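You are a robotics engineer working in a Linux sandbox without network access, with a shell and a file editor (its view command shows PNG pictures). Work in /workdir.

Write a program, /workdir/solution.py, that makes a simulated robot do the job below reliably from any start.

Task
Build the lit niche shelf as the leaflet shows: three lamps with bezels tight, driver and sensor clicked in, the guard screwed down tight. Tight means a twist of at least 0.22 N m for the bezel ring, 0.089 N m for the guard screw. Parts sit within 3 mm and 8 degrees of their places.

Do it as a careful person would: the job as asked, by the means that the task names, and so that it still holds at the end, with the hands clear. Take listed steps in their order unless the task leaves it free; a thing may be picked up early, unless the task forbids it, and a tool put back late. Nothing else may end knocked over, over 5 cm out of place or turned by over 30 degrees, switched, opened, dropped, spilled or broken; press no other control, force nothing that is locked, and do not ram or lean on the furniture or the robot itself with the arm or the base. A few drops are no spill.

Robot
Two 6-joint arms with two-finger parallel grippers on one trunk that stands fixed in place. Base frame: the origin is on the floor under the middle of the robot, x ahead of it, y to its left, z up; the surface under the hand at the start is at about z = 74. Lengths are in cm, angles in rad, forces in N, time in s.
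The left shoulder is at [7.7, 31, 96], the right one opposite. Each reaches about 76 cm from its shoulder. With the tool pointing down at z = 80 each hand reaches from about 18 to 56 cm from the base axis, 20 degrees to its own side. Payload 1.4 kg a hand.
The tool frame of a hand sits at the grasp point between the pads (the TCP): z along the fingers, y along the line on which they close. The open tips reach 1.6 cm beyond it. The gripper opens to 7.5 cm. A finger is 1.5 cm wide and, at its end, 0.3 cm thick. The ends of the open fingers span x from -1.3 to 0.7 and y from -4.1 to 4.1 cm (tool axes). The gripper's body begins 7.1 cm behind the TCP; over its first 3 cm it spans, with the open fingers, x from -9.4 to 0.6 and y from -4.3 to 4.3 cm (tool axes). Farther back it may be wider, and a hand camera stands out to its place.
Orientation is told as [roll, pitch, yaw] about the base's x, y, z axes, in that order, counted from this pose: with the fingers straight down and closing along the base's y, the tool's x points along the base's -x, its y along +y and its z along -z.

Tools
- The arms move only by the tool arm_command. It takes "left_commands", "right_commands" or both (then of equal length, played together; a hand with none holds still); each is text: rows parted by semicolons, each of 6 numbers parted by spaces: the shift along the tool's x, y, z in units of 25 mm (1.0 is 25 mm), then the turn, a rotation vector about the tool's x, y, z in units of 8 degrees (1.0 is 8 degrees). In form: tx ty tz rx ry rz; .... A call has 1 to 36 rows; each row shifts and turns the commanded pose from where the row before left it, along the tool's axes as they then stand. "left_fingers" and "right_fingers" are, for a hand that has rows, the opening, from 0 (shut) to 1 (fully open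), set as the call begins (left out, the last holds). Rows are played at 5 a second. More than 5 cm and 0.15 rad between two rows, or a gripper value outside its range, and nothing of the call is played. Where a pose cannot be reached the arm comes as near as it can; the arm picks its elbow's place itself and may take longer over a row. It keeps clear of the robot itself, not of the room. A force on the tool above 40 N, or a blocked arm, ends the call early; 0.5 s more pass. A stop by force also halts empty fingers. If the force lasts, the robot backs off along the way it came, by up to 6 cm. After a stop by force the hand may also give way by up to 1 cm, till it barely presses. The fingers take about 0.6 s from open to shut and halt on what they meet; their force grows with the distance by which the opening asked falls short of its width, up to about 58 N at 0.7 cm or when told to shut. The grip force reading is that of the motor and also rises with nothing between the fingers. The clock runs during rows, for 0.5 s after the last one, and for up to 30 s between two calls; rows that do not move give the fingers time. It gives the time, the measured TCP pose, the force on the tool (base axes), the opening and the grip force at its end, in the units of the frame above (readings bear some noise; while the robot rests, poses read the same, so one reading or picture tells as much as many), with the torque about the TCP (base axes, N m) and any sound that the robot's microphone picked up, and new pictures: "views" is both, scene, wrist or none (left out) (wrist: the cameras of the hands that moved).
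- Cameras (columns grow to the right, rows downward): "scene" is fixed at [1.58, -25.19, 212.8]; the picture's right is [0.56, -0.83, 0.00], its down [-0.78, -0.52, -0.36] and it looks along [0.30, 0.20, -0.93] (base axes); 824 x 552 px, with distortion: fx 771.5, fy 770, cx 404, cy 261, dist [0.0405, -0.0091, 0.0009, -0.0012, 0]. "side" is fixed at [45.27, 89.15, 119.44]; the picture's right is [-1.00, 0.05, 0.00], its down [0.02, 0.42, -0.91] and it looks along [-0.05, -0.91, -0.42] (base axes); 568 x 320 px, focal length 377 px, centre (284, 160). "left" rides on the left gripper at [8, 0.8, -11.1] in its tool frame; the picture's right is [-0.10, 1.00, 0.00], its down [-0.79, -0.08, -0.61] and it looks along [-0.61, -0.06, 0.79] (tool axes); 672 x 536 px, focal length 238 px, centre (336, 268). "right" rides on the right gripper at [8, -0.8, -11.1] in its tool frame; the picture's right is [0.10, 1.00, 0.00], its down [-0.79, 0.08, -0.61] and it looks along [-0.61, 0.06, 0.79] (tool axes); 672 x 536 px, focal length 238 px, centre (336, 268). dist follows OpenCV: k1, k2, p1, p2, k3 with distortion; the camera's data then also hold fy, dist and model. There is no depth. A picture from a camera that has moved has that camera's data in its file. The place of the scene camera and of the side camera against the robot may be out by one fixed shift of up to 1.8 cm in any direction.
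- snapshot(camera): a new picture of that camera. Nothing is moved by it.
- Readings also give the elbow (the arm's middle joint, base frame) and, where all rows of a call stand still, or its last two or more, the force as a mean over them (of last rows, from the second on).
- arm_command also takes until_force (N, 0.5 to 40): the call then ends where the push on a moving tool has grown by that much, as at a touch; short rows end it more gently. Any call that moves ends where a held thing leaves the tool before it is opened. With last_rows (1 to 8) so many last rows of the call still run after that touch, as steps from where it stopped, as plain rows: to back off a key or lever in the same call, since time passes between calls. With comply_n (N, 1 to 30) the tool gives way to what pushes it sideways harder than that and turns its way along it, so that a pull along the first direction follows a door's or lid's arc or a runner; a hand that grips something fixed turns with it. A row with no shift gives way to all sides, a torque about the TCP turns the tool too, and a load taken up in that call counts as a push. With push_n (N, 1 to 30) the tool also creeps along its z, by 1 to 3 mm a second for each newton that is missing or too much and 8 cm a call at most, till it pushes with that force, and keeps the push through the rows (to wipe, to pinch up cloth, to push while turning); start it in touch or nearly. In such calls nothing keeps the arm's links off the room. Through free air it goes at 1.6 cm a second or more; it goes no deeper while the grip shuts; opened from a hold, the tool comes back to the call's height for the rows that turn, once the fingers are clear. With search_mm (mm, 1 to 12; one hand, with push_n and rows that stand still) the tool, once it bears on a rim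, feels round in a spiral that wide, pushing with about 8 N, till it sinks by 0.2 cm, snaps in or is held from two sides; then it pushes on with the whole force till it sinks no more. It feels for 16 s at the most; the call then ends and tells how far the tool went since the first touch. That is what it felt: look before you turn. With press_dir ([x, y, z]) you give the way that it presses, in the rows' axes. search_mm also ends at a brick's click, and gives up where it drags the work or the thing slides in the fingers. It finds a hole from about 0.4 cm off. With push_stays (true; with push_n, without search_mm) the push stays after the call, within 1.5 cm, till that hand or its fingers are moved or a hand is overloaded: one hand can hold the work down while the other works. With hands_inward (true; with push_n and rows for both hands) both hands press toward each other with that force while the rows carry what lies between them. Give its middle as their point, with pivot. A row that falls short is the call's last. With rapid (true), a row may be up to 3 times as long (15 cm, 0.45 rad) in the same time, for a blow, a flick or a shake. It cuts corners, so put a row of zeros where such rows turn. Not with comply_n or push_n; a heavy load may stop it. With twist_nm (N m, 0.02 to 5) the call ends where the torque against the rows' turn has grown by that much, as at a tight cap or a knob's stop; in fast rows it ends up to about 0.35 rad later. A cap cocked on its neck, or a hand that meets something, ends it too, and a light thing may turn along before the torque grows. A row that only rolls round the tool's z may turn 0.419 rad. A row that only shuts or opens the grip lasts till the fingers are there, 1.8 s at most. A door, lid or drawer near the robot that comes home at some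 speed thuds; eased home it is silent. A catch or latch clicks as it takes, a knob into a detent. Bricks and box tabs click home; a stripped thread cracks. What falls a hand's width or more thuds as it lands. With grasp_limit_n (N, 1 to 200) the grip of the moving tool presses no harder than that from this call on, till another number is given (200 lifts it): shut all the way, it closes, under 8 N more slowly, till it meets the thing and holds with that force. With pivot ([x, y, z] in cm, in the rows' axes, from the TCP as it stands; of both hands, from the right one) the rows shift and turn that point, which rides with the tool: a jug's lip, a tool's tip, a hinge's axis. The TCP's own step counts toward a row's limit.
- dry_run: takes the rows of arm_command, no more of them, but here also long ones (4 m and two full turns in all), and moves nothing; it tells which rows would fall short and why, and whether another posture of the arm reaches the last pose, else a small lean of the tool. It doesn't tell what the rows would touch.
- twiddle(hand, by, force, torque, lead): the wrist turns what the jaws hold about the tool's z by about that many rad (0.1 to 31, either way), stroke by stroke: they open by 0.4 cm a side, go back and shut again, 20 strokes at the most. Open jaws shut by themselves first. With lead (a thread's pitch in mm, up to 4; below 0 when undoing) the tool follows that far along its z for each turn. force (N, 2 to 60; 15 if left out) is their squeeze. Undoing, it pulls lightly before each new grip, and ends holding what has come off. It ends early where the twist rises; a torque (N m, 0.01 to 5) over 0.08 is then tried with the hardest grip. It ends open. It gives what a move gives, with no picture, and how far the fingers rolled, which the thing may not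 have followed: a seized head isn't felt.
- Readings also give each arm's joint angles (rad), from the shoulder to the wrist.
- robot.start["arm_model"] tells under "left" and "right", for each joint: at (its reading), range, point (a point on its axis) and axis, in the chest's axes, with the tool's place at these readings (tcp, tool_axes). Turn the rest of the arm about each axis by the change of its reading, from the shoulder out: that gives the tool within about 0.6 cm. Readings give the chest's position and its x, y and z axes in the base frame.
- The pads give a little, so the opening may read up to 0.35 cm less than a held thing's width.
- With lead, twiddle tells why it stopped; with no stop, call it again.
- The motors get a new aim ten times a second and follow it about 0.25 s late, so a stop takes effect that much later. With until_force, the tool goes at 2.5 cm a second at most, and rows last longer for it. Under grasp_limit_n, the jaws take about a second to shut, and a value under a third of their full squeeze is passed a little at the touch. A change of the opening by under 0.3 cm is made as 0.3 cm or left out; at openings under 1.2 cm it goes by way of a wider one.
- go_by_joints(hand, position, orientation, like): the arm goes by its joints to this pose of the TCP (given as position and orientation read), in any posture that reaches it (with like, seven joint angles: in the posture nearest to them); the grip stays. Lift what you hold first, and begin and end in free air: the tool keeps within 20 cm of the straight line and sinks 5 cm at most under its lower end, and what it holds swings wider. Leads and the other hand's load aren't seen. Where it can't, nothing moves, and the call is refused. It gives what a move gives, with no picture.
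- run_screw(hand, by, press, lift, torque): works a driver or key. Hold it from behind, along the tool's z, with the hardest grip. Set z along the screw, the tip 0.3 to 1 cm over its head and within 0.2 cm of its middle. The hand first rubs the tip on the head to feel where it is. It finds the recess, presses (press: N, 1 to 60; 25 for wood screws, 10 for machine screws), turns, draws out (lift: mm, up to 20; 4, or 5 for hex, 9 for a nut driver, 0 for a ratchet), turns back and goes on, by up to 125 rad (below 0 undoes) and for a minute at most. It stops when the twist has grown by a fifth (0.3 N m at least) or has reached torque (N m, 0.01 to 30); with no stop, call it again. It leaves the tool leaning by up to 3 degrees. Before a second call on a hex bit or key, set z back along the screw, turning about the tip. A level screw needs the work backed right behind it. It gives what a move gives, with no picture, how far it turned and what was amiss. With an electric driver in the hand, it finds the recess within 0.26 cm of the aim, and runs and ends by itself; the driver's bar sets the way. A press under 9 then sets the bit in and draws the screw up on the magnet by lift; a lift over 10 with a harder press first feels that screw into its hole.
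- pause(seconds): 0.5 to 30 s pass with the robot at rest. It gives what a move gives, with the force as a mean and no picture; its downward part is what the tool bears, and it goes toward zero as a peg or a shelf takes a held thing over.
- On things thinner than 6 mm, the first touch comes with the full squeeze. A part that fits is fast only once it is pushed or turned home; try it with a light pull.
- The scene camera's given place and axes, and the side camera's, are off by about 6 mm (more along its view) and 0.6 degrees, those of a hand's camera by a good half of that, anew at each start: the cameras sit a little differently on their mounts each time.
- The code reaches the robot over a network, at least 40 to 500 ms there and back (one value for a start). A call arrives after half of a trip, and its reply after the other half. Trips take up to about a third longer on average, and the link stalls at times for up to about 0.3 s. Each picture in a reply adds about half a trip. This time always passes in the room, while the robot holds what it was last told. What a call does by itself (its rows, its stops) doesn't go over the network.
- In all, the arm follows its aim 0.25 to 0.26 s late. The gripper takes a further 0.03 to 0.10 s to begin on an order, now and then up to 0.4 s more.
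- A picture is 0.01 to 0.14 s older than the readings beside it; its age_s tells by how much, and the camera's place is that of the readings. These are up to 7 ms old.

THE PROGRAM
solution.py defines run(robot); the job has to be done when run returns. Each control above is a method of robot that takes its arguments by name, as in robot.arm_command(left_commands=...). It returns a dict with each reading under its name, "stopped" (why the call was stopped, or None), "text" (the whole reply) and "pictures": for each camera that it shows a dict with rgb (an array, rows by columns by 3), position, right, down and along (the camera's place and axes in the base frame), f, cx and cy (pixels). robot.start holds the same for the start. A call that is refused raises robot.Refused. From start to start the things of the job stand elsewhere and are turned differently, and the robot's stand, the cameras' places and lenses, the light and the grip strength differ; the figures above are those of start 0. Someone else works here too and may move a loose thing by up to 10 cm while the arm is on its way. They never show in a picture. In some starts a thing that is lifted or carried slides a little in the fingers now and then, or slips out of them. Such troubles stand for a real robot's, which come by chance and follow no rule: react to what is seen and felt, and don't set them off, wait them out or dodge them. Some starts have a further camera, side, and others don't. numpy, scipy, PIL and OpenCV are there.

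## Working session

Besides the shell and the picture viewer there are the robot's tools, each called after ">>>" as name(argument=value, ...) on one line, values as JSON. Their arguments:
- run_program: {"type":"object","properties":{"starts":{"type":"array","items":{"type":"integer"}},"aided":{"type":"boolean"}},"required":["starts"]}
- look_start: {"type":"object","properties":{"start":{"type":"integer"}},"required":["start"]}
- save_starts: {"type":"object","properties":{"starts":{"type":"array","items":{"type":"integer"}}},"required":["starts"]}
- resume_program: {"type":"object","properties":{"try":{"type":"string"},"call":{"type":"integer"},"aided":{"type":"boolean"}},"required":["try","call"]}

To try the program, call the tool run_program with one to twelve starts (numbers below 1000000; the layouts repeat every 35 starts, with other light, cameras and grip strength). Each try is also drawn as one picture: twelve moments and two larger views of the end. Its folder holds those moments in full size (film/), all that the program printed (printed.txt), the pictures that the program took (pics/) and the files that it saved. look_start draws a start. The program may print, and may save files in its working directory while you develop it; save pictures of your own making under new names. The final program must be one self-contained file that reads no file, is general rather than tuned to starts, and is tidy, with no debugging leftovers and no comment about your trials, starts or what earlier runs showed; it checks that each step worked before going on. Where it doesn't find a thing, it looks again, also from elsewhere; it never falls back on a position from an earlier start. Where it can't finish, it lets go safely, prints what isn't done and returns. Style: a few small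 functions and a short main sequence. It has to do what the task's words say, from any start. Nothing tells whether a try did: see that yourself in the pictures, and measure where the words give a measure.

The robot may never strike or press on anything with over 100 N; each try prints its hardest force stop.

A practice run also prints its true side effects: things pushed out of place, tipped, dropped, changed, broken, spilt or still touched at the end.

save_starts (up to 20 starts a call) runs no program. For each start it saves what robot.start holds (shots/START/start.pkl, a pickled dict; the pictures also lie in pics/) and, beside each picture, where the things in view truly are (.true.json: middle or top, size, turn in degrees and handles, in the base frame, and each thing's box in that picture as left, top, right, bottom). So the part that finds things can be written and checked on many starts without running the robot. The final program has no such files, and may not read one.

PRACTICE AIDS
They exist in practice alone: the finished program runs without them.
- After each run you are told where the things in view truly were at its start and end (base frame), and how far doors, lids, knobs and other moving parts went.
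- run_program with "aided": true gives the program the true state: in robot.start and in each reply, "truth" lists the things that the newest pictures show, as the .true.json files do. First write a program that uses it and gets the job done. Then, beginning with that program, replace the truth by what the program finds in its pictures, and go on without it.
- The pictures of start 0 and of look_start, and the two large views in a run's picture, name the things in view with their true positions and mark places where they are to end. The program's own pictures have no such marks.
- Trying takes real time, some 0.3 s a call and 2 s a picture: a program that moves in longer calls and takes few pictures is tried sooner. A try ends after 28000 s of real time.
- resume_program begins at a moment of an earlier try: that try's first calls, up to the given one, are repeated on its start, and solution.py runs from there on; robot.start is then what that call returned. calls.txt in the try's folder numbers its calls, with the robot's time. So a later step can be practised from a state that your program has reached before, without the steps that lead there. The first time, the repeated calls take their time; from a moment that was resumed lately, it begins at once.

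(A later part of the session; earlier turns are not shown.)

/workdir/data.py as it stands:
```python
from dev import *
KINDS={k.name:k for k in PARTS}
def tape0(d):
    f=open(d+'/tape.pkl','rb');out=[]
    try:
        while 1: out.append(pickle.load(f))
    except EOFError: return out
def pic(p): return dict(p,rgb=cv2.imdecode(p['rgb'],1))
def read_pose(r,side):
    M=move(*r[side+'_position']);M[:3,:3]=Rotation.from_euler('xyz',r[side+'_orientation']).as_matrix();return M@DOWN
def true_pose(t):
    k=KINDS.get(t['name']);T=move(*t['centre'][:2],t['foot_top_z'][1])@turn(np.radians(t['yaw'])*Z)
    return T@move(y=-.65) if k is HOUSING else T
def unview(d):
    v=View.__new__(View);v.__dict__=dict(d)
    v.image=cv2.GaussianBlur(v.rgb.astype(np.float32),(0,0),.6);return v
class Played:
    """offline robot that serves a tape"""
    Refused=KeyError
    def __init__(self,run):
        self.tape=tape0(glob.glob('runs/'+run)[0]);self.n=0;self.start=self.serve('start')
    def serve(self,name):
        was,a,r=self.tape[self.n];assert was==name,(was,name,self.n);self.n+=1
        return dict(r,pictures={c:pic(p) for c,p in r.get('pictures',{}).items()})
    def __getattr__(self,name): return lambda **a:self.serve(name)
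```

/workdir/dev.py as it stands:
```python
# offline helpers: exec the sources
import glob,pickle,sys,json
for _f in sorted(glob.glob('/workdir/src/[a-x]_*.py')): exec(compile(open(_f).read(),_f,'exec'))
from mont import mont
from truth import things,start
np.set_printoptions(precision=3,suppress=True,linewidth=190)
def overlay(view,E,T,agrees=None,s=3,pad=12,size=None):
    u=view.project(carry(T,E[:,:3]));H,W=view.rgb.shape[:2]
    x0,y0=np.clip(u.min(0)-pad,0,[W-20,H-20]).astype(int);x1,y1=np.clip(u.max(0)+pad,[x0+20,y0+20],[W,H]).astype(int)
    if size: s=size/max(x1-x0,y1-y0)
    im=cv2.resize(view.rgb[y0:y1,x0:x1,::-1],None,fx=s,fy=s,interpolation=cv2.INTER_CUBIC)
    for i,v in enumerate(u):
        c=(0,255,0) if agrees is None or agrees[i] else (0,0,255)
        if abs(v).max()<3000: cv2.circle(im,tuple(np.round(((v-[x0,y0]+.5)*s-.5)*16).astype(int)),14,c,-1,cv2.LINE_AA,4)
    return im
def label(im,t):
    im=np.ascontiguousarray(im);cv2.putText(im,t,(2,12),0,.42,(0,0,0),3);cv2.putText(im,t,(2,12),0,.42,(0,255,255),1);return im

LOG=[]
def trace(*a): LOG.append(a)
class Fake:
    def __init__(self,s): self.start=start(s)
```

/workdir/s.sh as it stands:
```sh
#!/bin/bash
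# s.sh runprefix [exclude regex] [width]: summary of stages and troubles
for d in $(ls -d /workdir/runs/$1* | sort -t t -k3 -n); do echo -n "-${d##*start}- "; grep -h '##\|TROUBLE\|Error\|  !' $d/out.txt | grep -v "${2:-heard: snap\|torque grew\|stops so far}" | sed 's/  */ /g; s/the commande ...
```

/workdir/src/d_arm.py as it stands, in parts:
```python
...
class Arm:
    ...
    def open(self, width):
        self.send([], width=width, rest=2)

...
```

```bash
cd /workdir && cat debug.py build.py y1.py y2.py y3.py ed.py pv.py sv.py; ls runs | tail -20; ls runs/040_start1 | head -30; df -h /workdir | tail -1
```

```text
# ---- development only
import os, pickle, time, traceback
np.set_printoptions(precision=1, suppress=True, linewidth=200)
_out = open('out.txt', 'w'); _n = [0]; _calls = [0]; QUIET = set(); REPLAY = None; RIG = []
def say(*a): print(f'{_calls[0]:4d}', *a, file=_out, flush=True)
def keep(name, obj):
    _n[0] += 1
    pickle.dump(obj, open(f'k{_n[0]:03d}_{name}.pkl', 'wb'))
def trace(what, *a):
    if what == 'send':
        r = a[0].reply
        extra = [l for l in r['text'].split('\n') if not l.startswith(('left_', 'right_', 'chest', 'time_s', 'stops so far')) and 'joints allow' not in l]
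        if extra: say('   !', r['time_s'], a[0].side, extra)
    elif what == 'picture':
        name, arm, view, part = a
        d = dict(view.__dict__, image=None, rgb=cv2.imencode('.png', view.rgb, [cv2.IMWRITE_PNG_COMPRESSION, 1])[1], free=cv2.imencode('.png', view.free.astype(np.uint8))[1])
        pickle.dump(dict(view=d, hand=arm.pose, width=arm.width, side=arm.side, kind=part.kind.name, pose=part.pose, truth=arm.reply.get('truth'), shelf=RIG[0].shelf), open(f'p{_calls[0]:04d}_{name}_{part.kind.name.split()[-1]}.pkl', 'wb'))
    elif what in QUIET: pass
    else: say('  ', what, *a)
class Tape:
    def __init__(self, robot):
        self.robot, self.file, self.old = robot, open('tape.pkl', 'wb'), []
        self.Refused = getattr(robot, 'Refused', Exception)
        if REPLAY:
            f = open(REPLAY[0] + '/tape.pkl', 'rb')
            try:
                while len(self.old) <= REPLAY[1]: self.old.append(pickle.load(f))
            except EOFError: pass
        self.start = self.serve('start', {})
    def serve(self, name, args):
        if self.old:
            was, old_args, reply = self.old.pop(0)
            assert was == name, (was, name, _calls[0])
            pickle.dump((was, old_args, reply), self.file); self.file.flush()
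            for cam, p in reply.get('pictures', {}).items():
                p['rgb'] = cv2.imdecode(p['rgb'], 1)
            return reply
        reply = self.robot.start if name == 'start' else getattr(self.robot, name)(**args)
        light = dict(reply, pictures={c: dict(p, rgb=cv2.imencode('.png', p['rgb'], [cv2.IMWRITE_PNG_COMPRESSION, 1])[1]) for c, p in reply.get('pictures', {}).items()})
        pickle.dump((name, args, light), self.file); self.file.flush()
        return reply
    def __getattr__(self, name):
        def call(**args):
            reply = self.serve(name, args); _calls[0] += 1
            return reply
        return call
# build.py MAIN [run_folder call]: development build, optionally replaying a tape up to a call
import glob,sys
src=''.join(open(f).read() for f in sorted(glob.glob('/workdir/src/[a-x]_*.py')))
tail="""

_run = run
def run(robot):
    try: _run(Tape(robot))
    except Exception:
        say(traceback.format_exc()); print('EXC')
"""
if len(sys.argv)>2: tail+=f"REPLAY = ({glob.glob('/workdir/runs/'+sys.argv[2]+'*')[0]!r}, {int(sys.argv[3])})\n"
open('/workdir/solution.py','w').write(src+open('/workdir/debug.py').read()+'\n\n'+open(sys.argv[1]).read()+tail)
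compile(open('/workdir/solution.py').read(),'s','exec')
def stage(rig, name, step, *a, **k):
    t = max(arm.reply['time_s'] for arm in rig.arms); say('=====', name, 'at', round(t))
    try: persist(rig, step, *a, **k); say('##', name, 'OK', round(max(arm.reply['time_s'] for arm in rig.arms) - t)); return True
    except Trouble as e: say('##', name, 'FAILED', e); return False
def job(robot, kinds, most=3, tries=3):
    rig = Rig(robot); RIG.append(rig); rig.calibrate()
    if not stage(rig, 'shelf', move_shelf, tries=2): return
    for kind in kinds:
        for n, seat in enumerate(kind.seats[:most]):
            if stage(rig, f'{kind.name.split()[-1]}{n}', seat_part, kind, seat, tries=tries):
                if kind.short: stage(rig, f'fasten', fasten, rig.fitted[-1], tries=2)
            elif kind is not SCREW and kind is not SENSOR: return
    rig.use(None)
def experiment(rig, part, wrench): pass
def stage(rig, name, step, *a, **k):
    t = max(arm.reply['time_s'] for arm in rig.arms); say('=====', name, 'at', round(t))
    try: persist(rig, step, *a, **k); say('##', name, 'OK', round(max(arm.reply['time_s'] for arm in rig.arms) - t)); return True
    except Trouble as e: say('##', name, 'FAILED', e); return False
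def job(robot, kinds, most=3, tries=3):
    rig = Rig(robot); RIG.append(rig); rig.calibrate()
    if not stage(rig, 'shelf', move_shelf, tries=2): return
    for kind in kinds:
        for n, seat in enumerate(kind.seats[:most]):
            if stage(rig, f'{kind.name.split()[-1]}{n}', seat_part, kind, seat, tries=tries):
                if kind.short: stage(rig, f'fasten', fasten, rig.fitted[-1], tries=2)
            elif kind is not SCREW and kind is not SENSOR: return
    rig.use(None)
def experiment(rig, part, wrench): pass
def experiment(rig, part, wrench):
    if part.kind is SCREW:
        for grip, tw in ((200, None), (200, None), (200, None), (200, .09), (200, .15)):
            say('test', grip, tw, wrench.stroke(grip, 2, **({'twist_nm': tw} if tw else {})))
def run(robot): job(robot, [DRIVER, GUARD, SCREW], 2, 3)
def stage(rig, name, step, *a, **k):
    t = max(arm.reply['time_s'] for arm in rig.arms); say('=====', name, 'at', round(t))
    try: persist(rig, step, *a, **k); say('##', name, 'OK', round(max(arm.reply['time_s'] for arm in rig.arms) - t)); return True
    except Trouble as e: say('##', name, 'FAILED', e); return False
def job(robot, kinds, most=3, tries=3):
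    rig = Rig(robot); RIG.append(rig); rig.calibrate()
    if not stage(rig, 'shelf', move_shelf, tries=1): return
    for kind in kinds:
        for n, seat in enumerate(kind.seats[:most]):
            if stage(rig, f'{kind.name} {n}', seat_part, kind, seat, [], tries=tries) and kind.short:
                stage(rig, f'fasten {n}', fasten, rig.fitted[-1], tries=1)
    rig.use(None)
class Done(Exception): pass
def click_in(rig, kind, seat, offset):
    point = carry(rig.shelf @ raised(seat, kind.short), offset)
    arm = rig.use(rig.nearest(point))
    way = point[:2] - arm.shoulder
    hand = hand_at(1.55 * Z, np.arctan2(way[1], way[0]))
    arm.travel(raised(move(*point) @ hand, 2.5), width=0, grasp_limit_n=12)
    goal = move(*carry(rig.sight_shelf(arm, arm.look()) @ raised(seat, kind.short), offset)) @ hand
    arm.rehearse(raised(goal, 0.6))
    arm.lower(raised(goal, -0.3), 0.4)
    arm.clicked = False
    for force in (6, 12, 17, 22, 26, 30, 33, 36, 38, 40, 42, 44, 46, 48):
        try: arm.press(force, goal)
        except Stopped: raise Done()
        trace("press", force, (arm.pose - goal)[:3, 3] * 10, arm.reply[arm.side + "_contact_force"], arm.clicked)
        if arm.clicked:
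            break
    arm.press(0, goal)
    arm.straight(raised(goal, 3), width=OPEN)
    if kind is DRIVER: raise Done()
    return arm
def run(robot):
    try: job(robot, PARTS, 1, 2)
    except Done: pass
def sub(p,a,b):
    p='/workdir/'+p;s=open(p).read();assert s.count(a)==1,(p,a,s.count(a));open(p,'w').write(s.replace(a,b))
def cut(p,a,b,new):
    "replace from the start of text a up to (not including) text b; b=None: to the end"
    p='/workdir/'+p;s=open(p).read();assert s.count(a)==1,(p,a,s.count(a));i=s.index(a);j=len(s) if b is None else s.index(b,i+1)
    open(p,'w').write(s[:i]+new+s[j:])
# pv.py runprefix pattern[,pattern] cols size [half-window px] : crops round the part of the kept pictures
from data import *
import os
KINDS['shelf']=SHELF
def load(f):
    d=pickle.load(open(f,'rb'));v=dict(d['view']);v['rgb']=cv2.imdecode(v['rgb'],1);v['free']=cv2.imdecode(v['free'],0).astype(np.float32)
    d['view']=unview(v);d['kind']=KINDS[d['kind']];d['name']=f.split('/')[1].split('start')[1]+':'+os.path.basename(f)[1:-4].lstrip('0');return d
def files(run,pats): return sorted(f for p in pats.split(',') for f in glob.glob(f'runs/{run}/p*{p}*.pkl'))
def crop(d,size,half,T=None,dots=True):
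    v=d['view'];T=d['pose'] if T is None else T;u=v.project(carry(T,-d['kind'].height/3*Z)).astype(int);u=np.clip(u,0,[671,535])
    c=np.pad(v.rgb,((half,half),(half,half),(0,0)))[u[1]:u[1]+2*half,u[0]:u[0]+2*half,::-1];k=size/2/half
    im=cv2.resize(c,None,fx=k,fy=k,interpolation=cv2.INTER_CUBIC);px=lambda P:((v.project(carry(T,P))-u+half+.5)*k*16-8).astype(np.int32)
    if dots and d['kind'] is SCREW:
        for pts in np.split(SCREW.outline(),2): cv2.polylines(im,[cv2.convexHull(px(pts))],True,(0,255,0),1,cv2.LINE_AA,4)
    elif dots:
        for p in px(d['kind'].edges(carry(inv(T),v.eye))[:,:3]): cv2.circle(im,tuple(map(int,p)),12,(0,255,0),-1,cv2.LINE_AA,4)
    return label(im,d['name'])
def true_of(d,kind=None,near=None):
    kind=kind or d['kind'];near=d['pose'][:3,3] if near is None else near
    ts=[t for t in d['truth'] or [] if t['name'].endswith(kind.name)]
    return min(ts,key=lambda t:norm(np.array(t['centre'])-near)) if ts else None
if __name__=='__main__':
    a=sys.argv;mont([crop(load(f),int(a[4]),int(a[5]) if len(a)>5 else 70,dots=len(a)<7) for f in files(a[1],a[2])],int(a[3]),'v/a.png')
# sv.py run call,call.. : whole kept pictures with shelf edges
from pv import *
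ims=[]
for spec in sys.argv[1:]:
    run,calls=spec.split(':');r,s=run.split('_')
    for c in calls.split(','):
        d=load(glob.glob(f'runs/{r}_start{s}/p{int(c):04d}_*')[0]);v=d['view']
        im=v.rgb[...,::-1].copy();im[v.free==0]//=2
        for u in v.project(carry(d['shelf'],SHELF_EDGES[:,:3])):
            if abs(u).max()<2000: cv2.circle(im,tuple(u.round().astype(int).tolist()),1,(0,255,0),-1)
        ims.append(label(cv2.resize(im[:460],None,fx=.75,fy=.75,interpolation=cv2.INTER_AREA),d['name']))
mont(ims,3,'v/a.png')
039_start20
039_start28
039_start3
039_start4
039_start5
039_start7
039_start8
039_start9
040_start1
040_start13
040_start16
040_start2
040_start20
040_start28
040_start3
040_start4
040_start5
040_start7
040_start8
040_start9
calls.txt
film.png
out.txt
p0022_high_shelf.pkl
p0052_examine_driver.pkl
p0054_high_driver.pkl
p0057_hover_driver.pkl
p0063_sight_driver.pkl
p0066_sight_driver.pkl
p0068_sight_driver.pkl
p0072_check_driver.pkl
p0089_check_driver.pkl
p0094_examine_guard.pkl
p0096_high_guard.pkl
p0099_hover_guard.pkl
p0105_sight_guard.pkl
p0108_sight_guard.pkl
p0110_sight_guard.pkl
p0114_check_guard.pkl
p0120_examine_screw.pkl
p0122_examine_screw.pkl
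p0126_examine_screw.pkl
p0128_examine_screw.pkl
p0130_examine_screw.pkl
p0132_examine_screw.pkl
p0134_high_screw.pkl
p0136_hover_screw.pkl
p0145_sight_screw.pkl
p0148_sight_screw.pkl
p0150_sight_screw.pkl
/dev/vda        252G  5.7G   76G   7% /
```

```bash
cd /workdir && ./s.sh 040 'heard: snap\|torque grew\|stops so far\|try: persist\|except Trouble\|raise ' 150; ls runs/040_start*/tape.pkl 2>/dev/null
```

```text
-1- shelf:91 driver0:68 fasten:41 guard0:65 
 155 TROUBLE the guard screw has moved in the fingers
screw0:231 
 233 TROUBLE the fingers did not get the guard screw
 313 TROUBLE the fingers did not get the guard screw
 319 fasten FAILED the fingers did not get the guard screw
 339 TROUBLE the guard screw is not where it was
screw1:198 
-2- shelf:90 driver0:66 fasten:27 guard0:57 screw0:148 
 210 ! 510.3 left [' the force on the tool passed its limit at 40 N (the readings are from after the stop); ']
-3- shelf:203 driver0:67 fasten:27 guard0:90 
 178 TROUBLE the fingers met something beside the guard screw
screw0:198 
-4- shelf:94 driver0:75 fasten:40 guard0:69 screw0:183 
 193 ! 554.5 left [' the force on the tool passed its limit at 40 N (the readings are from after the stop); ']
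 193 TROUBLE the left arm was stopped:  the force on the tool passed its limit at 40 N (the readings are from after the stop); 
-5- shelf:87 
 62 ! 177.8 right [' the held thing left the tool; ']
 62 TROUBLE the right arm was stopped:  the held thing left the tool; 
 126 TROUBLE no loose plug-in driver is in sight
 182 TROUBLE no loose plug-in driver is in sight
 188 driver0 FAILED no loose plug-in driver is in sight
-7- shelf:97 driver0:72 fasten:33 guard0:59 screw0:130 
-8- shelf:97 driver0:60 fasten:36 guard0:74 screw0:125 
 206 ! 536.7 left [' the held thing left the tool; ']
-9- shelf:104 driver0:88 fasten:32 guard0:67 screw0:107 
-13- shelf:89 driver0:81 fasten:35 guard0:77 
 132 TROUBLE the fingers met something beside the guard screw
 152 TROUBLE the fingers met something beside the guard screw
 176 TROUBLE the fingers did not get the guard screw
 182 screw0 FAILED the fingers did not get the guard screw
 191 TROUBLE the guard screw is not where it was
 237 TROUBLE the fingers did not get the guard screw
 312 TROUBLE the guard screw does not go in
 323 screw1 FAILED the guard screw does not go in
-16- shelf:88 driver0:67 fasten:33 guard0:62 screw0:88 
 231 TROUBLE the fingers did not get the guard screw
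 298 ! 723.9 left [' the held thing left the tool; ']
 301 TROUBLE the fingers did not get the guard screw
 321 fasten FAILED the fingers did not get the guard screw
 375 TROUBLE the guard screw is not where it was
screw1:280 
-20- shelf:151 driver0:74 fasten:37 guard0:63 
 163 TROUBLE the fingers did not get the guard screw
 182 TROUBLE the fingers met something beside the guard screw
 232 TROUBLE the fingers did not get the guard screw
 238 screw0 FAILED the fingers did not get the guard screw
 251 TROUBLE the guard screw is not where it was
 264 TROUBLE the guard screw is not where it was
 307 TROUBLE the fingers did not get the guard screw
 313 screw1 FAILED the fingers did not get the guard screw
-28- shelf:98 driver0:148 fasten:31 guard0:57 
 159 TROUBLE the guard screw is not where it was
 182 TROUBLE the guard screw has moved in the fingers
screw0:189 
runs/040_start2/tape.pkl
runs/040_start4/tape.pkl
runs/040_start5/tape.pkl
runs/040_start7/tape.pkl
runs/040_start8/tape.pkl
runs/040_start9/tape.pkl
```

```bash
cd /workdir && for s in 9 7; do echo "--- $s"; grep -h 'stroke\|  end\|centre\|test' runs/040_start$s/out.txt | grep -v 'File\|say\|wrench\|arm\.' | sed 's/  */ /g; s/\[ /[/g' | cut -c1-110; done
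```

```text
--- 9
 161 centre [294.2 1.3 785.1] 90.9
 166 stroke 0.0 0.78 41.1 [-1.2 -0.6 0.6] -0.01
 167 end 2.7 0.78 41.4 [2.4 1.1 0.8] 0.07 lag -18
 170 stroke 2.7 0.78 41.4 [0.2 -1.3 0.8] 0.01
 171 end 2.7 0.78 41.4 [0.8 0.4 0.9] 0.06 lag -9
 174 stroke 5.5 0.78 41.5 [1.3 -1.3 0.5] -0.04
 175 end 2.7 0.78 41.2 [-0.9 0.8 0.7] 0.07 lag -6
 177 centre [295.2 1.9 785.7] 91.1
 179 stroke 8.2 0.78 40.2 [-0.9 -0.6 -0.3] -0.03
 180 end 2.7 0.78 40.3 [-1.2 -0.3 -0.5] 0.08 lag -8
 183 stroke 10.9 0.78 41.0 [-0.3 -0.1 -0.4] 0.0
 184 end 2.7 0.78 40.1 [-0.9 0.4 -0.3] 0.04 lag -6
 187 stroke 13.6 0.78 40.5 [-1.9 0.3 -0.3] 0.01
 188 end 2.7 0.8 41.4 [0.4 2. -0.5] 0.23 lag -10
 190 centre [295.5 3. 785.5] 91.0
 192 stroke 16.4 0.78 39.2 [0.1 0.1 -0.4] -0.01
 193 end 2.7 0.78 40.2 [-0.8 0.6 -0.8] 0.03 lag 1
 196 stroke 19.1 0.78 40.3 [-0.7 -0.1 -0.8] 0.02
 197 end 2.7 0.78 40.5 [0.1 0.7 -0.6] 0.05 lag -3
 200 stroke 21.8 0.78 40.9 [-1.1 0.2 -0.2] -0.02
 201 end 2.7 0.78 41.0 [-0.4 1.2 -0.7] 0.09 lag -3
 203 centre [295.9 3.9 785.5] 91.0
 206 stroke 24.6 0.78 45.1 [-0.6 -0.5 0. ] -0.06
 207 end 2.7 0.78 45.8 [-0.7 0.3 -0.3] 0.03 lag -3
 210 stroke 27.3 0.78 40.8 [0.7 0.4 -0.8] 0.02
 211 end 2.7 0.78 40.4 [-1.3 1. -0.6] 0.05 lag -2
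 214 stroke 30.0 0.78 40.2 [-0.8 0.9 -0.3] 0.01
 215 end 2.7 0.78 40.4 [-0.7 2.3 -0.9] 0.04 lag 5
 217 centre [295.9 5.6 785.5] 90.9
 219 stroke 32.8 0.78 40.0 [0.1 -0.2 0.4] -0.02
 220 end 2.7 0.78 39.8 [-0.9 0.2 0. ] 0.05 lag 9
 223 stroke 35.5 0.78 40.4 [-0.7 0.9 0.7] 0.04
 224 end 2.7 0.75 39.6 [0.5 1.2 0.8] 0.12 lag 3
 228 stroke 38.2 0.78 41.0 [-0.7 1. -1. ] -0.03
 229 end 2.7 0.75 47.3 [2. 1.8 0.5] 0.05 lag 5
 231 centre [295.7 6.4 785.3] 90.9
 234 stroke 41.0 0.75 44.0 [-0.2 0.4 0.8] 0.02
 235 end 2.7 0.75 43.8 [2.1 1.2 0.8] 0.07 lag 4
 238 stroke 43.7 0.75 43.8 [-1.9 1.2 1. ] 0.02
 239 end 2.7 0.75 44.0 [2.1 2. 1.1] 0.1 lag 4
--- 7
 175 centre [287.9 -17.6 785.1] 91.4
 181 stroke 0.0 0.78 41.6 [0.5 -0.6 1. ] 0.0
 182 end 2.7 0.8 42.7 [-0. 0.4 0.9] 0.09 lag -25
 186 stroke 2.7 0.78 41.8 [3.4 -1.7 1.4] -0.01
 187 end 2.7 0.78 42.3 [-3.8 -1. 1.1] 0.05 lag -13
 191 stroke 5.5 0.78 42.0 [1.4 -0.8 1.7] 0.01
 192 end 2.7 0.78 41.9 [-1.9 0.1 1.1] 0.01 lag -4
 194 centre [288.5 -17.2 785.3] 91.3
 197 stroke 8.2 0.78 41.4 [2. -0.4 1.3] -0.05
 198 end 2.7 0.78 41.9 [-3.7 -1. 0.8] -0.02 lag -1
 202 stroke 10.9 0.78 42.2 [0.3 0.2 1.1] -0.02
 203 end 2.7 0.78 42.9 [-1.8 0.2 0.8] 0.11 lag -11
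 207 stroke 13.7 0.78 41.9 [0.4 0.5 1.4] -0.01
 208 end 2.7 0.78 42.5 [-2.7 0.5 0.6] 0.06 lag -8
 210 centre [288.7 -16.1 785.6] 91.1
 213 stroke 16.4 0.78 42.4 [0.1 -0.7 0.6] 0.01
 214 end 2.7 0.78 42.1 [-2.6 -0.4 0.2] 0.07 lag -3
 218 stroke 19.1 0.78 42.2 [-0.9 0.2 0.3] -0.01
 219 end 2.7 0.78 42.6 [-1.8 0.1 0.4] 0.09 lag -4
 223 stroke 21.8 0.78 42.5 [-0.5 1. 0.2] 0.01
 224 end 2.7 0.78 41.5 [-2.1 0.2 0.1] 0.07 lag -5
 226 centre [287.8 -15.8 785. ] 90.9
 229 stroke 24.6 0.78 42.4 [-3.1 0.6 1.1] 0.0
 230 end 2.7 0.78 41.5 [1.8 0.8 1.1] 0.04 lag -2
 234 stroke 27.3 0.78 42.4 [-1.2 1.1 0.9] -0.01
 235 end 2.7 0.78 42.1 [0.8 0.7 1.1] 0.1 lag -1
 239 stroke 30.0 0.78 42.7 [-0.8 0.6 0.9] 0.02
 240 end 2.7 0.78 41.9 [1.4 1.9 0.5] 0.08 lag 0
 242 centre [288.4 -14.8 785.1] 91.0
 245 stroke 32.8 0.78 41.8 [2.1 -0.5 1.1] -0.02
 246 end 2.7 0.78 42.2 [-2.1 -0.2 0.8] 0.08 lag 4
 250 stroke 35.5 0.78 41.8 [-0.1 0.3 0.9] -0.05
 251 end 2.7 0.78 41.8 [-0.7 0.1 0.8] 0.16 lag -6
 255 stroke 38.2 0.78 42.0 [-0.4 -0. 0.9] -0.04
 256 end 2.7 0.78 42.4 [0.1 0.8 0.9] 0.17 lag -9
 258 centre [288.4 -14.3 785.3] 90.9
 261 stroke 40.9 0.78 41.9 [2.5 -1.2 0.8] -0.01
 262 end 2.7 0.78 42.3 [-0.4 0.3 0.6] 0.18 lag -3
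 266 stroke 43.7 0.78 41.1 [1.2 -0.5 0.7] 0.01
 267 end 2.7 0.78 41.9 [-1.3 0.2 0.6] 0.2 lag -4
```

```bash
cd /workdir && for s in 1 16; do echo "--- $s"; grep -h 'stroke\|  end\|centre\|test\|TROUB' runs/040_start$s/out.txt | grep -v 'File\|say\|wrench\|arm\.' | sed 's/  */ /g; s/\[ /[/g' | cut -c1-110 | awk '/stroke/{printf "%s |", $0; next} {print}' | head -42; done
```

```text
--- 1
 155 TROUBLE the guard screw has moved in the fingers
 204 centre [370.2 150.8 785.2] -90.1
 210 stroke 0.0 0.78 42.5 [-0.4 -0.2 0.2] 0.02 | 211 end 1.4 0.8 43.3 [-0.1 0.5 0.5] 0.19 lag -18
 215 stroke 1.4 0.78 42.8 [-0.2 -2.8 0.7] 0.02 | 216 end 1.4 0.78 42.8 [-3.5 0. 0.5] 0.02 lag -13
 219 stroke 2.9 0.8 36.2 [-0.8 -3.1 0.4] -0.04 | 220 end 1.4 0.8 35.7 [-4.3 0.4 0.4] 0.07 lag -11
 222 centre [369.9 151.1 785.5] -89.8
 225 stroke 4.3 0.78 43.5 [-0.3 -0.5 -0.3] -0.01 | 226 end 1.4 0.78 44.0 [-0.8 1. -0.3] 0.15 lag -20
 229 stroke 5.7 0.8 36.4 [-0.5 0.9 -0.2] -0.02 | 230 end 1.4 0.8 36.7 [0.9 0.8 -0.2] 0.11 lag -19
 233 stroke 7.2 0.06 0.1 [-0.9 8.3 -0.1] 0.02 | 233 TROUBLE the fingers did not get the guard screw
 241 centre [370.5 150.5 785. ] -90.1
 246 stroke 0.0 0.78 41.7 [0.2 0.1 0.4] 0.0 | 247 end 1.4 0.8 42.2 [0.7 0.3 0.6] 0.09 lag -13
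 250 stroke 1.4 0.8 36.2 [0.3 -3.1 0.3] 0.0 | 251 end 1.4 0.8 36.6 [-2.1 0.8 0.6] 0.04 lag -8
 255 stroke 2.9 0.78 42.9 [0.6 -1.5 0.7] 0.04 | 256 end 1.4 0.78 43.0 [-0.7 0.8 0.6] 0.09 lag -16
 258 centre [371.1 150.5 785.3] -90.2
 260 stroke 4.3 0.8 36.5 [0.2 1.7 0.1] 0.01 | 261 end 1.4 0.78 35.7 [2.5 0.5 0.2] 0.07 lag -13
 265 stroke 5.7 0.78 43.0 [-0.1 1.2 0.3] -0.05 | 266 end 1.4 0.78 42.8 [2.4 0.7 0. ] 0.09 lag -14
 269 stroke 7.2 0.78 36.6 [0.5 1.7 0.1] -0.01 | 270 end 1.4 0.78 36.6 [2. 0.7 0.1] 0.09 lag -12
 272 centre [371.1 151.1 784.8] -90.3
 275 stroke 8.6 0.78 42.5 [-0.8 0.3 0.7] 0.0 | 276 end 1.4 0.78 43.1 [1. 1.2 0.5] 0.09 lag -12
 279 stroke 10.0 0.8 36.4 [-1.3 3.8 0.7] 0.02 | 280 end 1.4 0.8 35.9 [3.8 0.3 0.5] 0.06 lag -11
 284 stroke 11.4 0.78 42.9 [-0.6 -2.1 0.9] 0.03 | 285 end 1.4 0.78 43.0 [-1.8 0. 0.3] 0.1 lag -15
 287 centre [370.7 151.4 784.8] -90.2
 289 stroke 12.9 0.78 36.2 [-1.4 3.8 0.9] 0.02 | 290 end 1.4 0.8 36.3 [3.9 0.7 1. ] 0.05 lag -10
 294 stroke 14.3 0.76 43.6 [-0.9 4.6 0.9] 0.0 | 295 end 1.4 0.76 42.8 [5.5 0.5 0.9] 0.07 lag -9
 298 stroke 15.7 0.8 37.3 [-1.4 -3.3 0.8] 0.02 | 299 end 1.4 0.8 37.1 [-2.3 -0.4 0.8] 0.11 lag -13
 301 centre [370.4 150.7 785.2] -90.3
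 304 stroke 17.2 0.78 42.9 [-0.8 -3.2 0.3] -0.02 | 305 end 1.4 0.8 42.8 [-3.9 0.6 0.3] 0.07 lag -12
 309 stroke 18.6 0.78 42.2 [-0.9 0.5 0.2] 0.0 | 310 end 1.4 0.78 42.9 [0.6 0.7 0.6] 0.06 lag -16
 313 stroke 20.0 0.0 0.0 [-0.5 8.8 0.2] -0.04 | 313 TROUBLE the fingers did not get the guard screw
 339 TROUBLE the guard screw is not where it was
 403 centre [372.4 5.2 785.4] -89.8
 409 stroke 0.0 0.78 43.1 [1. -0.2 0.8] 0.02 | 410 end 2.6 0.78 43.7 [-1.6 -1.1 -0. ] 0.08 lag -9
 413 stroke 2.6 0.78 36.9 [-0.5 -0.3 0.5] -0.01 | 414 end 2.6 0.8 36.6 [-0.2 -0.5 -0. ] 0.11 lag -12
 418 stroke 5.2 0.8 41.9 [0.1 -0.2 0.6] 0.05 | 419 end 2.6 0.82 43.5 [0.6 0.2 0.2] 0.12 lag -9
 421 centre [373.7 6.4 785.4] -89.5
 424 stroke 7.8 0.78 43.1 [2.8 -1.8 0.4] -0.01 | 425 end 2.6 0.78 42.2 [-4.4 -2. 0.2] 0.06 lag -10
 429 stroke 10.4 0.78 42.6 [1.8 -0.3 0.8] 0.04 | 430 end 2.6 0.78 42.0 [-3.1 -1.3 0.2] 0.09 lag -5
 433 stroke 13.0 0.8 36.1 [-0.1 -0. 0.7] -0.05 | 434 end 2.6 0.8 36.3 [-2.2 -0.4 0.1] 0.05 lag -3
 436 centre [373.7 7.1 785.3] -89.5
 439 stroke 15.6 0.78 42.5 [-0.4 -0.7 0.8] -0.02 | 440 end 2.6 0.8 43.3 [-2.6 -1.7 0. ] 0.11 lag -1
 444 stroke 18.2 0.78 42.4 [-0.5 -0.4 0.4] 0.0 | 445 end 2.6 0.78 43.2 [-3. -1.3 -0.6] 0.07 lag -1
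 448 stroke 20.8 0.78 36.8 [-1.2 0.1 0.6] -0.01 | 449 end 2.6 0.8 37.1 [-0.9 0.4 -0.2] 0.1 lag -1
--- 16
 152 centre [366. 165.3 785.3] -89.1
 158 stroke 0.0 0.78 41.9 [-0.1 0.2 1.3] 0.03 | 159 end 1.4 0.78 42.4 [0.6 0.6 0.9] 0.14 lag -18
 163 stroke 1.4 0.82 41.7 [-0.3 1.1 1.5] 0.0 | 164 end 1.4 0.78 42.5 [2.2 0.1 0.8] 0.08 lag -8
 168 stroke 2.9 0.82 42.5 [0.7 -5. 1.4] 0.01 | 169 end 1.4 0.82 42.1 [-3.8 0.7 0.9] 0.04 lag -10
 171 centre [367.2 165.3 785.5] -89.3
 174 stroke 4.3 0.78 42.1 [-0.5 -2.6 0.5] 0.02 | 175 end 1.4 0.78 41.7 [-2.7 -0.2 0. ] 0.03 lag -16
 179 stroke 5.7 0.78 42.1 [0. -1.2 0.6] -0.02 | 180 end 1.4 0.78 42.1 [-0.8 0. 0.4] 0.04 lag -13
 184 stroke 7.2 0.78 41.3 [0.3 2.4 0.6] 0.0 | 185 end 1.4 0.78 41.1 [2.8 0.8 0.3] 0.05 lag -12
 187 centre [368. 165.4 784.7] -89.6
 190 stroke 8.6 0.82 41.6 [-0.8 -4.3 1.7] -0.08 | 191 end 1.4 0.82 40.9 [-4.6 0.6 1.2] 0.03 lag -16
 195 stroke 10.0 0.78 41.9 [-0.5 -1.6 1.8] -0.02 | 196 end 1.4 0.78 41.9 [-1.7 1. 1.4] 0.05 lag -19
 200 stroke 11.4 0.78 42.3 [-0.7 3.3 1.8] 0.02 | 201 end 1.4 0.78 42.4 [4. 0.8 1.6] 0.04 lag -15
 203 centre [368.2 165.2 785.1] -89.7
 206 stroke 12.9 0.78 41.7 [-0.5 1.3 1.7] 0.02 | 207 end 1.4 0.78 41.4 [2.2 0.8 1.3] 0.11 lag -15
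 211 stroke 14.3 0.82 41.9 [-0.1 -3.5 1.5] -0.01 | 212 end 1.4 0.82 41.8 [-2.8 1.2 1.4] 0.05 lag -13
 216 stroke 15.7 0.78 41.3 [0.2 -2.9 1.8] -0.02 | 217 end 1.4 0.78 41.8 [-3.1 0.5 1.2] 0.08 lag -21
 219 centre [368.7 166.1 785. ] -89.7
 222 stroke 17.2 0.78 41.5 [-1.5 3.2 1.4] 0.01 | 223 end 1.4 0.78 41.6 [4. 0.7 1.3] 0.06 lag -20
 227 stroke 18.6 0.78 41.8 [-0.3 0.6 1.5] 0.0 | 228 end 1.4 0.78 41.8 [1.8 0.1 1.5] 0.08 lag -19
 231 stroke 20.0 0.0 0.1 [-0.3 6.9 1.6] -0.01 | 231 TROUBLE the fingers did not get the guard screw
 239 centre [370.3 165. 785.2] -90.0
 245 stroke 0.0 0.78 41.8 [-0.8 0.3 1.8] -0.04 | 246 end 1.4 0.78 41.3 [1.2 0.3 1.6] 0.04 lag -13
 249 stroke 1.4 0.78 37.2 [0.2 -1.1 1.3] -0.01 | 250 end 1.4 0.78 36.2 [1.7 -0.6 1.3] 0.04 lag -12
 254 stroke 2.9 0.78 41.6 [0.9 -1.7 1.5] -0.01 | 255 end 1.4 0.78 41.7 [0.4 -0.4 1.3] 0.05 lag -12
 257 centre [372.3 164.6 785.1] -90.5
 260 stroke 4.3 0.78 42.2 [-0.7 0.4 2.1] -0.03 | 261 end 1.4 0.78 41.7 [1.7 0.5 1.6] 0.0 lag -14
 265 stroke 5.7 0.78 42.2 [-0.4 0.9 1.9] -0.03 | 266 end 1.4 0.78 41.8 [1.9 0.9 1.4] 0.12 lag -14
 270 stroke 7.2 0.78 41.8 [-0.9 -0.1 2. ] -0.01 | 271 end 1.4 0.78 42.0 [1.9 0.6 1.9] 0.06 lag -16
 273 centre [372.8 164.7 784.8] -90.6
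 276 stroke 8.6 0.78 42.1 [-0.3 4.5 2.5] 0.01 | 277 end 1.4 0.78 42.3 [5.5 0.1 2.1] 0.03 lag -17
 281 stroke 10.0 0.78 41.7 [0.1 -0.1 2.3] -0.01 | 282 end 1.4 0.78 42.7 [1.2 -0.3 2.2] 0.1 lag -15
 286 stroke 11.4 0.78 41.3 [-0.8 1.8 2.3] -0.01 | 287 end 1.4 0.78 42.3 [3.3 -0.2 2.1] 0.1 lag -14
 289 centre [372.7 163.3 785.9] -90.8
 292 stroke 12.9 0.78 42.3 [-0.3 -4.5 1. ] 0.01 | 293 end 1.4 0.78 42.5 [-4.9 0.3 0.8] 0.03 lag -19
 297 stroke 14.3 0.74 42.7 [4.3 -8.3 1.5] -0.02 | 298 end 1.4 0.0 0.0 [-8.4 -2.5 1.7] 0.0 lag 0
 301 stroke 15.7 0.0 0.2 [4.5 -9.5 3. ] -0.01 | 301 TROUBLE the fingers did not get the guard screw
 375 TROUBLE the guard screw is not where it was
 440 centre [490.8 73.4 784.9] -39.7
 446 stroke 0.0 0.78 42.0 [0.5 0.1 0.9] -0.03 | 447 end 1.3 0.78 42.9 [1.2 1.3 1. ] 0.1 lag -15
 451 stroke 1.3 0.78 42.5 [1.6 -2.7 0.9] 0.02 | 452 end 1.3 0.78 42.6 [0.2 -0. 0.6] 0.07 lag -11
 456 stroke 2.6 0.78 41.7 [2. -2.1 1. ] 0.01 | 457 end 1.3 0.78 42.1 [-0.5 -0.5 0.4] 0.06 lag -10
 459 centre [491. 73.9 785.2] -39.8
```

```bash
cd /workdir && rm -f v/a.png && python3 pv.py '040_start[179]*' 'centre_screw' 10 150 30 nodots && python3 -c "
from PIL import Image; print(Image.open('/workdir/v/a.png').size)"
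```

```text
(1500, 750)
```

View /workdir/v/a.png

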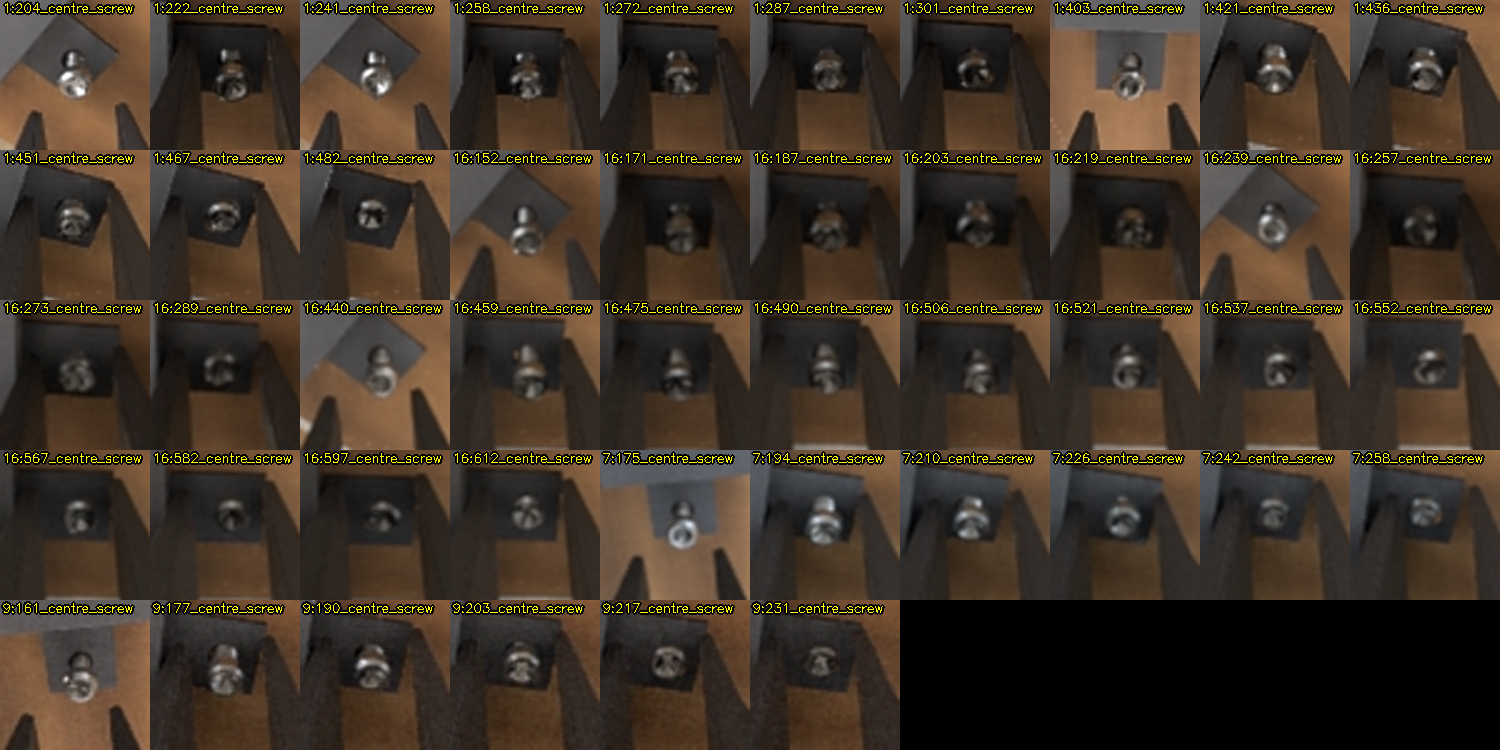

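```bash
cd /workdir && cat data.py | head -60; for s in 2 4 8; do echo "--- $s"; grep -h 'stroke\|  end\|centre\|test\|TROUB\|  !' runs/040_start$s/out.txt | grep -v 'File\|say\|wrench\|arm\.\|snap' | sed 's/  */ /g; s/\[ /[/g' | cut -c1-110 | awk '/stroke/{printf "%s |", $0; next} {print}' | head -22; done
```

```text
from dev import *
KINDS={k.name:k for k in PARTS}
def tape0(d):
    f=open(d+'/tape.pkl','rb');out=[]
    try:
        while 1: out.append(pickle.load(f))
    except EOFError: return out
def pic(p): return dict(p,rgb=cv2.imdecode(p['rgb'],1))
def read_pose(r,side):
    M=move(*r[side+'_position']);M[:3,:3]=Rotation.from_euler('xyz',r[side+'_orientation']).as_matrix();return M@DOWN
def true_pose(t):
    k=KINDS.get(t['name']);T=move(*t['centre'][:2],t['foot_top_z'][1])@turn(np.radians(t['yaw'])*Z)
    return T@move(y=-.65) if k is HOUSING else T
def unview(d):
    v=View.__new__(View);v.__dict__=dict(d)
    v.image=cv2.GaussianBlur(v.rgb.astype(np.float32),(0,0),.6);return v
class Played:
    """offline robot that serves a tape"""
    Refused=KeyError
    def __init__(self,run):
        self.tape=tape0(glob.glob('runs/'+run)[0]);self.n=0;self.start=self.serve('start')
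    def serve(self,name):
        was,a,r=self.tape[self.n];assert was==name,(was,name,self.n);self.n+=1
        return dict(r,pictures={c:pic(p) for c,p in r.get('pictures',{}).items()})
    def __getattr__(self,name): return lambda **a:self.serve(name)
--- 2
 182 centre [270.7 -53.3 784.9] 91.1
 188 stroke 0.0 0.77 43.3 [1.2 -0.2 0.4] 0.0 | 189 end 2.0 0.77 43.8 [0.1 -0.7 0.3] 0.06 lag -14
 193 stroke 2.0 0.77 43.2 [1.3 -1. 0.7] -0.03 | 194 end 2.0 0.77 43.5 [-0.1 -1. 0.5] 0.07 lag -5
 198 stroke 3.9 0.77 43.7 [2.1 -0.7 0.5] -0.01 | 199 end 2.0 0.77 43.5 [-1.6 -1.7 0.4] 0.08 lag -5
 201 centre [270.6 -53.8 784.9] 91.4
 204 stroke 5.9 0.77 43.2 [0.7 -0.4 1.3] 0.01 | 205 end 2.0 0.77 43.0 [-0.5 -0.5 1.3] 0.07 lag -4
 209 stroke 7.8 0.8 43.0 [0.1 -0.7 1.5] 0.0 | 210 ! 510.3 left ['stopped in row 6 (left hand): the force on the tool passed its limit at 40 N (the readings
 210 end 0.4 0.8 43.2 [0.5 0.4 2.1] -0.01 lag 0
 214 stroke 8.2 0.77 43.4 [-1. -0.5 1.2] -0.02 | 215 end 2.0 0.77 44.1 [-0.8 0.4 1.2] 0.05 lag -5
 217 centre [269.8 -53.8 785.2] 91.2
 220 stroke 10.1 0.77 43.7 [-1.4 0.4 1.2] 0.02 | 221 end 2.0 0.8 43.4 [1.2 2.2 0.8] 0.18 lag -17
 225 stroke 12.1 0.77 43.2 [-0.5 0.5 1.1] -0.02 | 226 end 2.0 0.8 44.8 [1. 1.6 0.8] 0.12 lag -11
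 230 stroke 14.0 0.77 43.6 [-2.4 0.9 0.8] -0.03 | 231 end 2.0 0.77 43.9 [1.5 3.2 1. ] 0.04 lag -5
 233 centre [270.7 -52.8 785.3] 91.1
 236 stroke 16.0 0.77 43.4 [1.8 -0.7 0.9] 0.0 | 237 end 2.0 0.77 43.5 [-1.3 -1.3 0.5] 0.06 lag -3
 241 stroke 17.9 0.77 42.5 [1.9 -0.7 0.9] 0.01 | 242 end 2.0 0.77 42.3 [-1.5 -1.7 1.2] 0.1 lag -7
 246 stroke 19.9 0.77 43.2 [-0.8 0.2 0.8] 0.0 | 247 end 2.0 0.77 42.9 [0.2 1.1 0.5] 0.09 lag -6
 249 centre [270.6 -52.2 785.1] 91.3
 252 stroke 21.8 0.77 44.1 [-0.1 -0.9 1.1] -0.03 | 253 end 2.0 0.77 44.3 [-0. -0.4 1.2] 0.06 lag -3
 257 stroke 23.8 0.8 42.9 [-0.6 -0.4 1.1] -0.05 | 258 end 2.0 0.8 42.8 [0.5 0.5 0.6] 0.09 lag -3
 261 stroke 25.7 0.77 36.5 [-0.4 -0.1 1.3] -0.01 | 262 end 2.0 0.77 36.2 [-0.6 0.1 1.1] 0.05 lag -5
 264 centre [269.9 -51.3 785.3] 91.0
--- 4
 185 centre [293.5 7.1 785. ] 92.0
 190 stroke 0.0 0.78 36.7 [1. -0.5 0.9] 0.0 | 191 end 2.7 0.78 37.4 [-0.9 0.6 0.4] 0.23 lag -29
 193 ! 554.5 left ['stopped in row 20 (left hand): the force on the tool passed its limit at 40 N (the reading
 193 TROUBLE the left arm was stopped: stopped in row 20 (left hand): the force on the tool passed its limit a
 201 centre [293.3 9.5 785.3] 91.6
 206 stroke 0.0 0.78 36.2 [0.3 -0.7 0.2] -0.03 | 207 end 2.7 0.78 35.8 [0.7 0.3 0. ] 0.03 lag -7
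 211 stroke 2.7 0.78 42.6 [1. -0.5 0.2] -0.02 | 212 end 2.7 0.78 43.2 [-1.3 -0.2 0. ] 0.09 lag -11
 215 stroke 5.5 0.78 36.8 [0.2 0.1 0.2] -0.01 | 216 end 2.7 0.78 36.5 [-0.5 0.3 0.3] 0.09 lag -12
 218 centre [293.9 9.6 785.5] 91.6
 221 stroke 8.2 0.78 42.3 [-0.9 0.1 -0.2] -0.01 | 222 end 2.7 0.78 43.2 [-0.2 -0.4 0. ] 0.07 lag -12
 225 stroke 10.9 0.78 36.3 [-1.2 -0.5 -0. ] -0.01 | 226 end 2.7 0.78 36.0 [-0.4 0.5 -0.2] 0.08 lag -16
 229 stroke 13.6 0.78 36.3 [-0.9 -0. -0. ] -0.06 | 230 end 2.7 0.78 35.6 [0. 1.2 -0.3] 0.09 lag -18
 232 centre [294.2 10.2 785.6] 91.5
 235 stroke 16.4 0.78 43.2 [-0.1 -0. -0.6] 0.01 | 236 end 2.7 0.78 42.9 [0.3 0.7 -0.8] 0.1 lag -16
 239 stroke 19.1 0.78 36.8 [0.2 0.2 -0.6] 0.01 | 240 end 2.7 0.78 36.8 [-0.7 0.2 -0.4] 0.03 lag -9
 244 stroke 21.8 0.78 43.3 [-0.8 0.1 -0.6] 0.03 | 245 end 2.7 0.78 43.1 [0.7 0.7 -0.5] 0.06 lag -15
 247 centre [294. 9.8 785. ] 91.6
 249 stroke 24.6 0.78 37.1 [2. -0. 0.3] -0.06 | 250 end 2.7 0.78 36.6 [-1.8 0.1 0.4] 0.09 lag -14
 254 stroke 27.3 0.76 43.1 [0. -0.2 0.2] -0.02 | 255 end 2.7 0.78 43.4 [0.2 0.3 0.4] 0.1 lag -11
 259 stroke 30.0 0.78 43.1 [0.6 -0.9 0.3] 0.02 | 260 end 2.7 0.78 42.6 [-1.4 -0.3 0.1] 0.03 lag -15
 262 centre [294.4 9.9 785.2] 91.8
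 265 stroke 32.8 0.78 43.4 [0. -0.5 0.3] -0.01 | 266 end 2.7 0.78 42.5 [-1.9 -0.2 0. ] 0.1 lag -16
--- 8
 168 centre [389. 105.6 785.2] -91.3
 173 stroke 0.0 0.77 41.7 [0.5 -0. 0.9] -0.01 | 174 end 1.3 0.78 42.5 [-0.3 0.2 0.3] 0.17 lag -20
 178 stroke 1.3 0.79 41.6 [-0. -3.6 0.7] 0.0 | 179 end 1.3 0.79 42.5 [-2.9 1. 0.5] 0.09 lag -12
 183 stroke 2.6 0.77 43.0 [0.9 0.3 0.8] -0.03 | 184 end 1.3 0.78 43.1 [0.3 0.6 0.4] 0.18 lag -26
 186 centre [390.2 105.7 785. ] -91.3
 189 stroke 3.9 0.78 42.7 [-0.2 1. 1.2] 0.0 | 190 end 1.3 0.78 43.1 [1.8 0.3 0.9] 0.06 lag -13
 194 stroke 5.2 0.78 41.8 [0.5 -1.4 1.4] 0.0 | 195 end 1.3 0.78 42.2 [-0.9 0.8 0.8] 0.07 lag -6
 199 stroke 6.5 0.78 43.6 [0.4 1.6 1.2] -0.02 | 200 end 1.3 0.78 42.8 [3.1 0.4 1.2] 0.06 lag -9
 202 centre [390.3 105.5 784.9] -91.4
 205 stroke 7.8 0.74 44.5 [-0.1 5.6 1.4] -0.03 | 206 ! 536.7 left ['stopped in row 8 (left hand): the held thing left the tool; the commanded pose is now the 
 206 end 0.8 0.0 0.0 [8.4 6.4 2.4] 0.0 lag 0
 210 stroke 8.6 0.78 43.1 [-1.1 1.2 1.7] -0.05 | 211 end 1.3 0.78 42.8 [2.2 -0. 1.2] 0.06 lag 0
 215 stroke 9.9 0.81 41.9 [-1.8 -6. 1.6] 0.02 | 216 end 1.3 0.81 40.8 [-6.3 -0. 1.2] 0.05 lag -6
 218 centre [390.4 105.5 785.7] -91.3
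 221 stroke 11.2 0.78 40.9 [-0.7 -1.9 0.4] -0.02 | 222 end 1.3 0.78 43.0 [-2.4 0.8 0.2] 0.09 lag -7
 226 stroke 12.5 0.78 42.6 [-0.6 1.3 0.5] 0.03 | 227 end 1.3 0.78 42.2 [1.8 0.3 0.4] 0.13 lag -8
 231 stroke 13.8 0.78 42.9 [-0.3 0.9 0.4] -0.02 | 232 end 1.3 0.78 42.8 [1.2 0.4 -0. ] 0.06 lag -6
 234 centre [390.7 105.3 785.1] -91.4
 237 stroke 15.1 0.78 43.1 [0.2 1.8 0.9] 0.0 | 238 end 1.3 0.78 42.7 [2.6 0.4 0.5] 0.05 lag -6
 242 stroke 16.4 0.79 42.1 [0.6 3.1 1.1] -0.04 | 243 end 1.3 0.79 42.0 [5.1 -0.2 0.8] 0.04 lag -6
 247 stroke 17.7 0.78 42.3 [0.2 -1.9 1. ] 0.06 | 248 end 1.3 0.78 42.7 [-1.2 -0.5 0.7] 0.04 lag -10
 250 centre [391.5 104.5 785.5] -91.7
```

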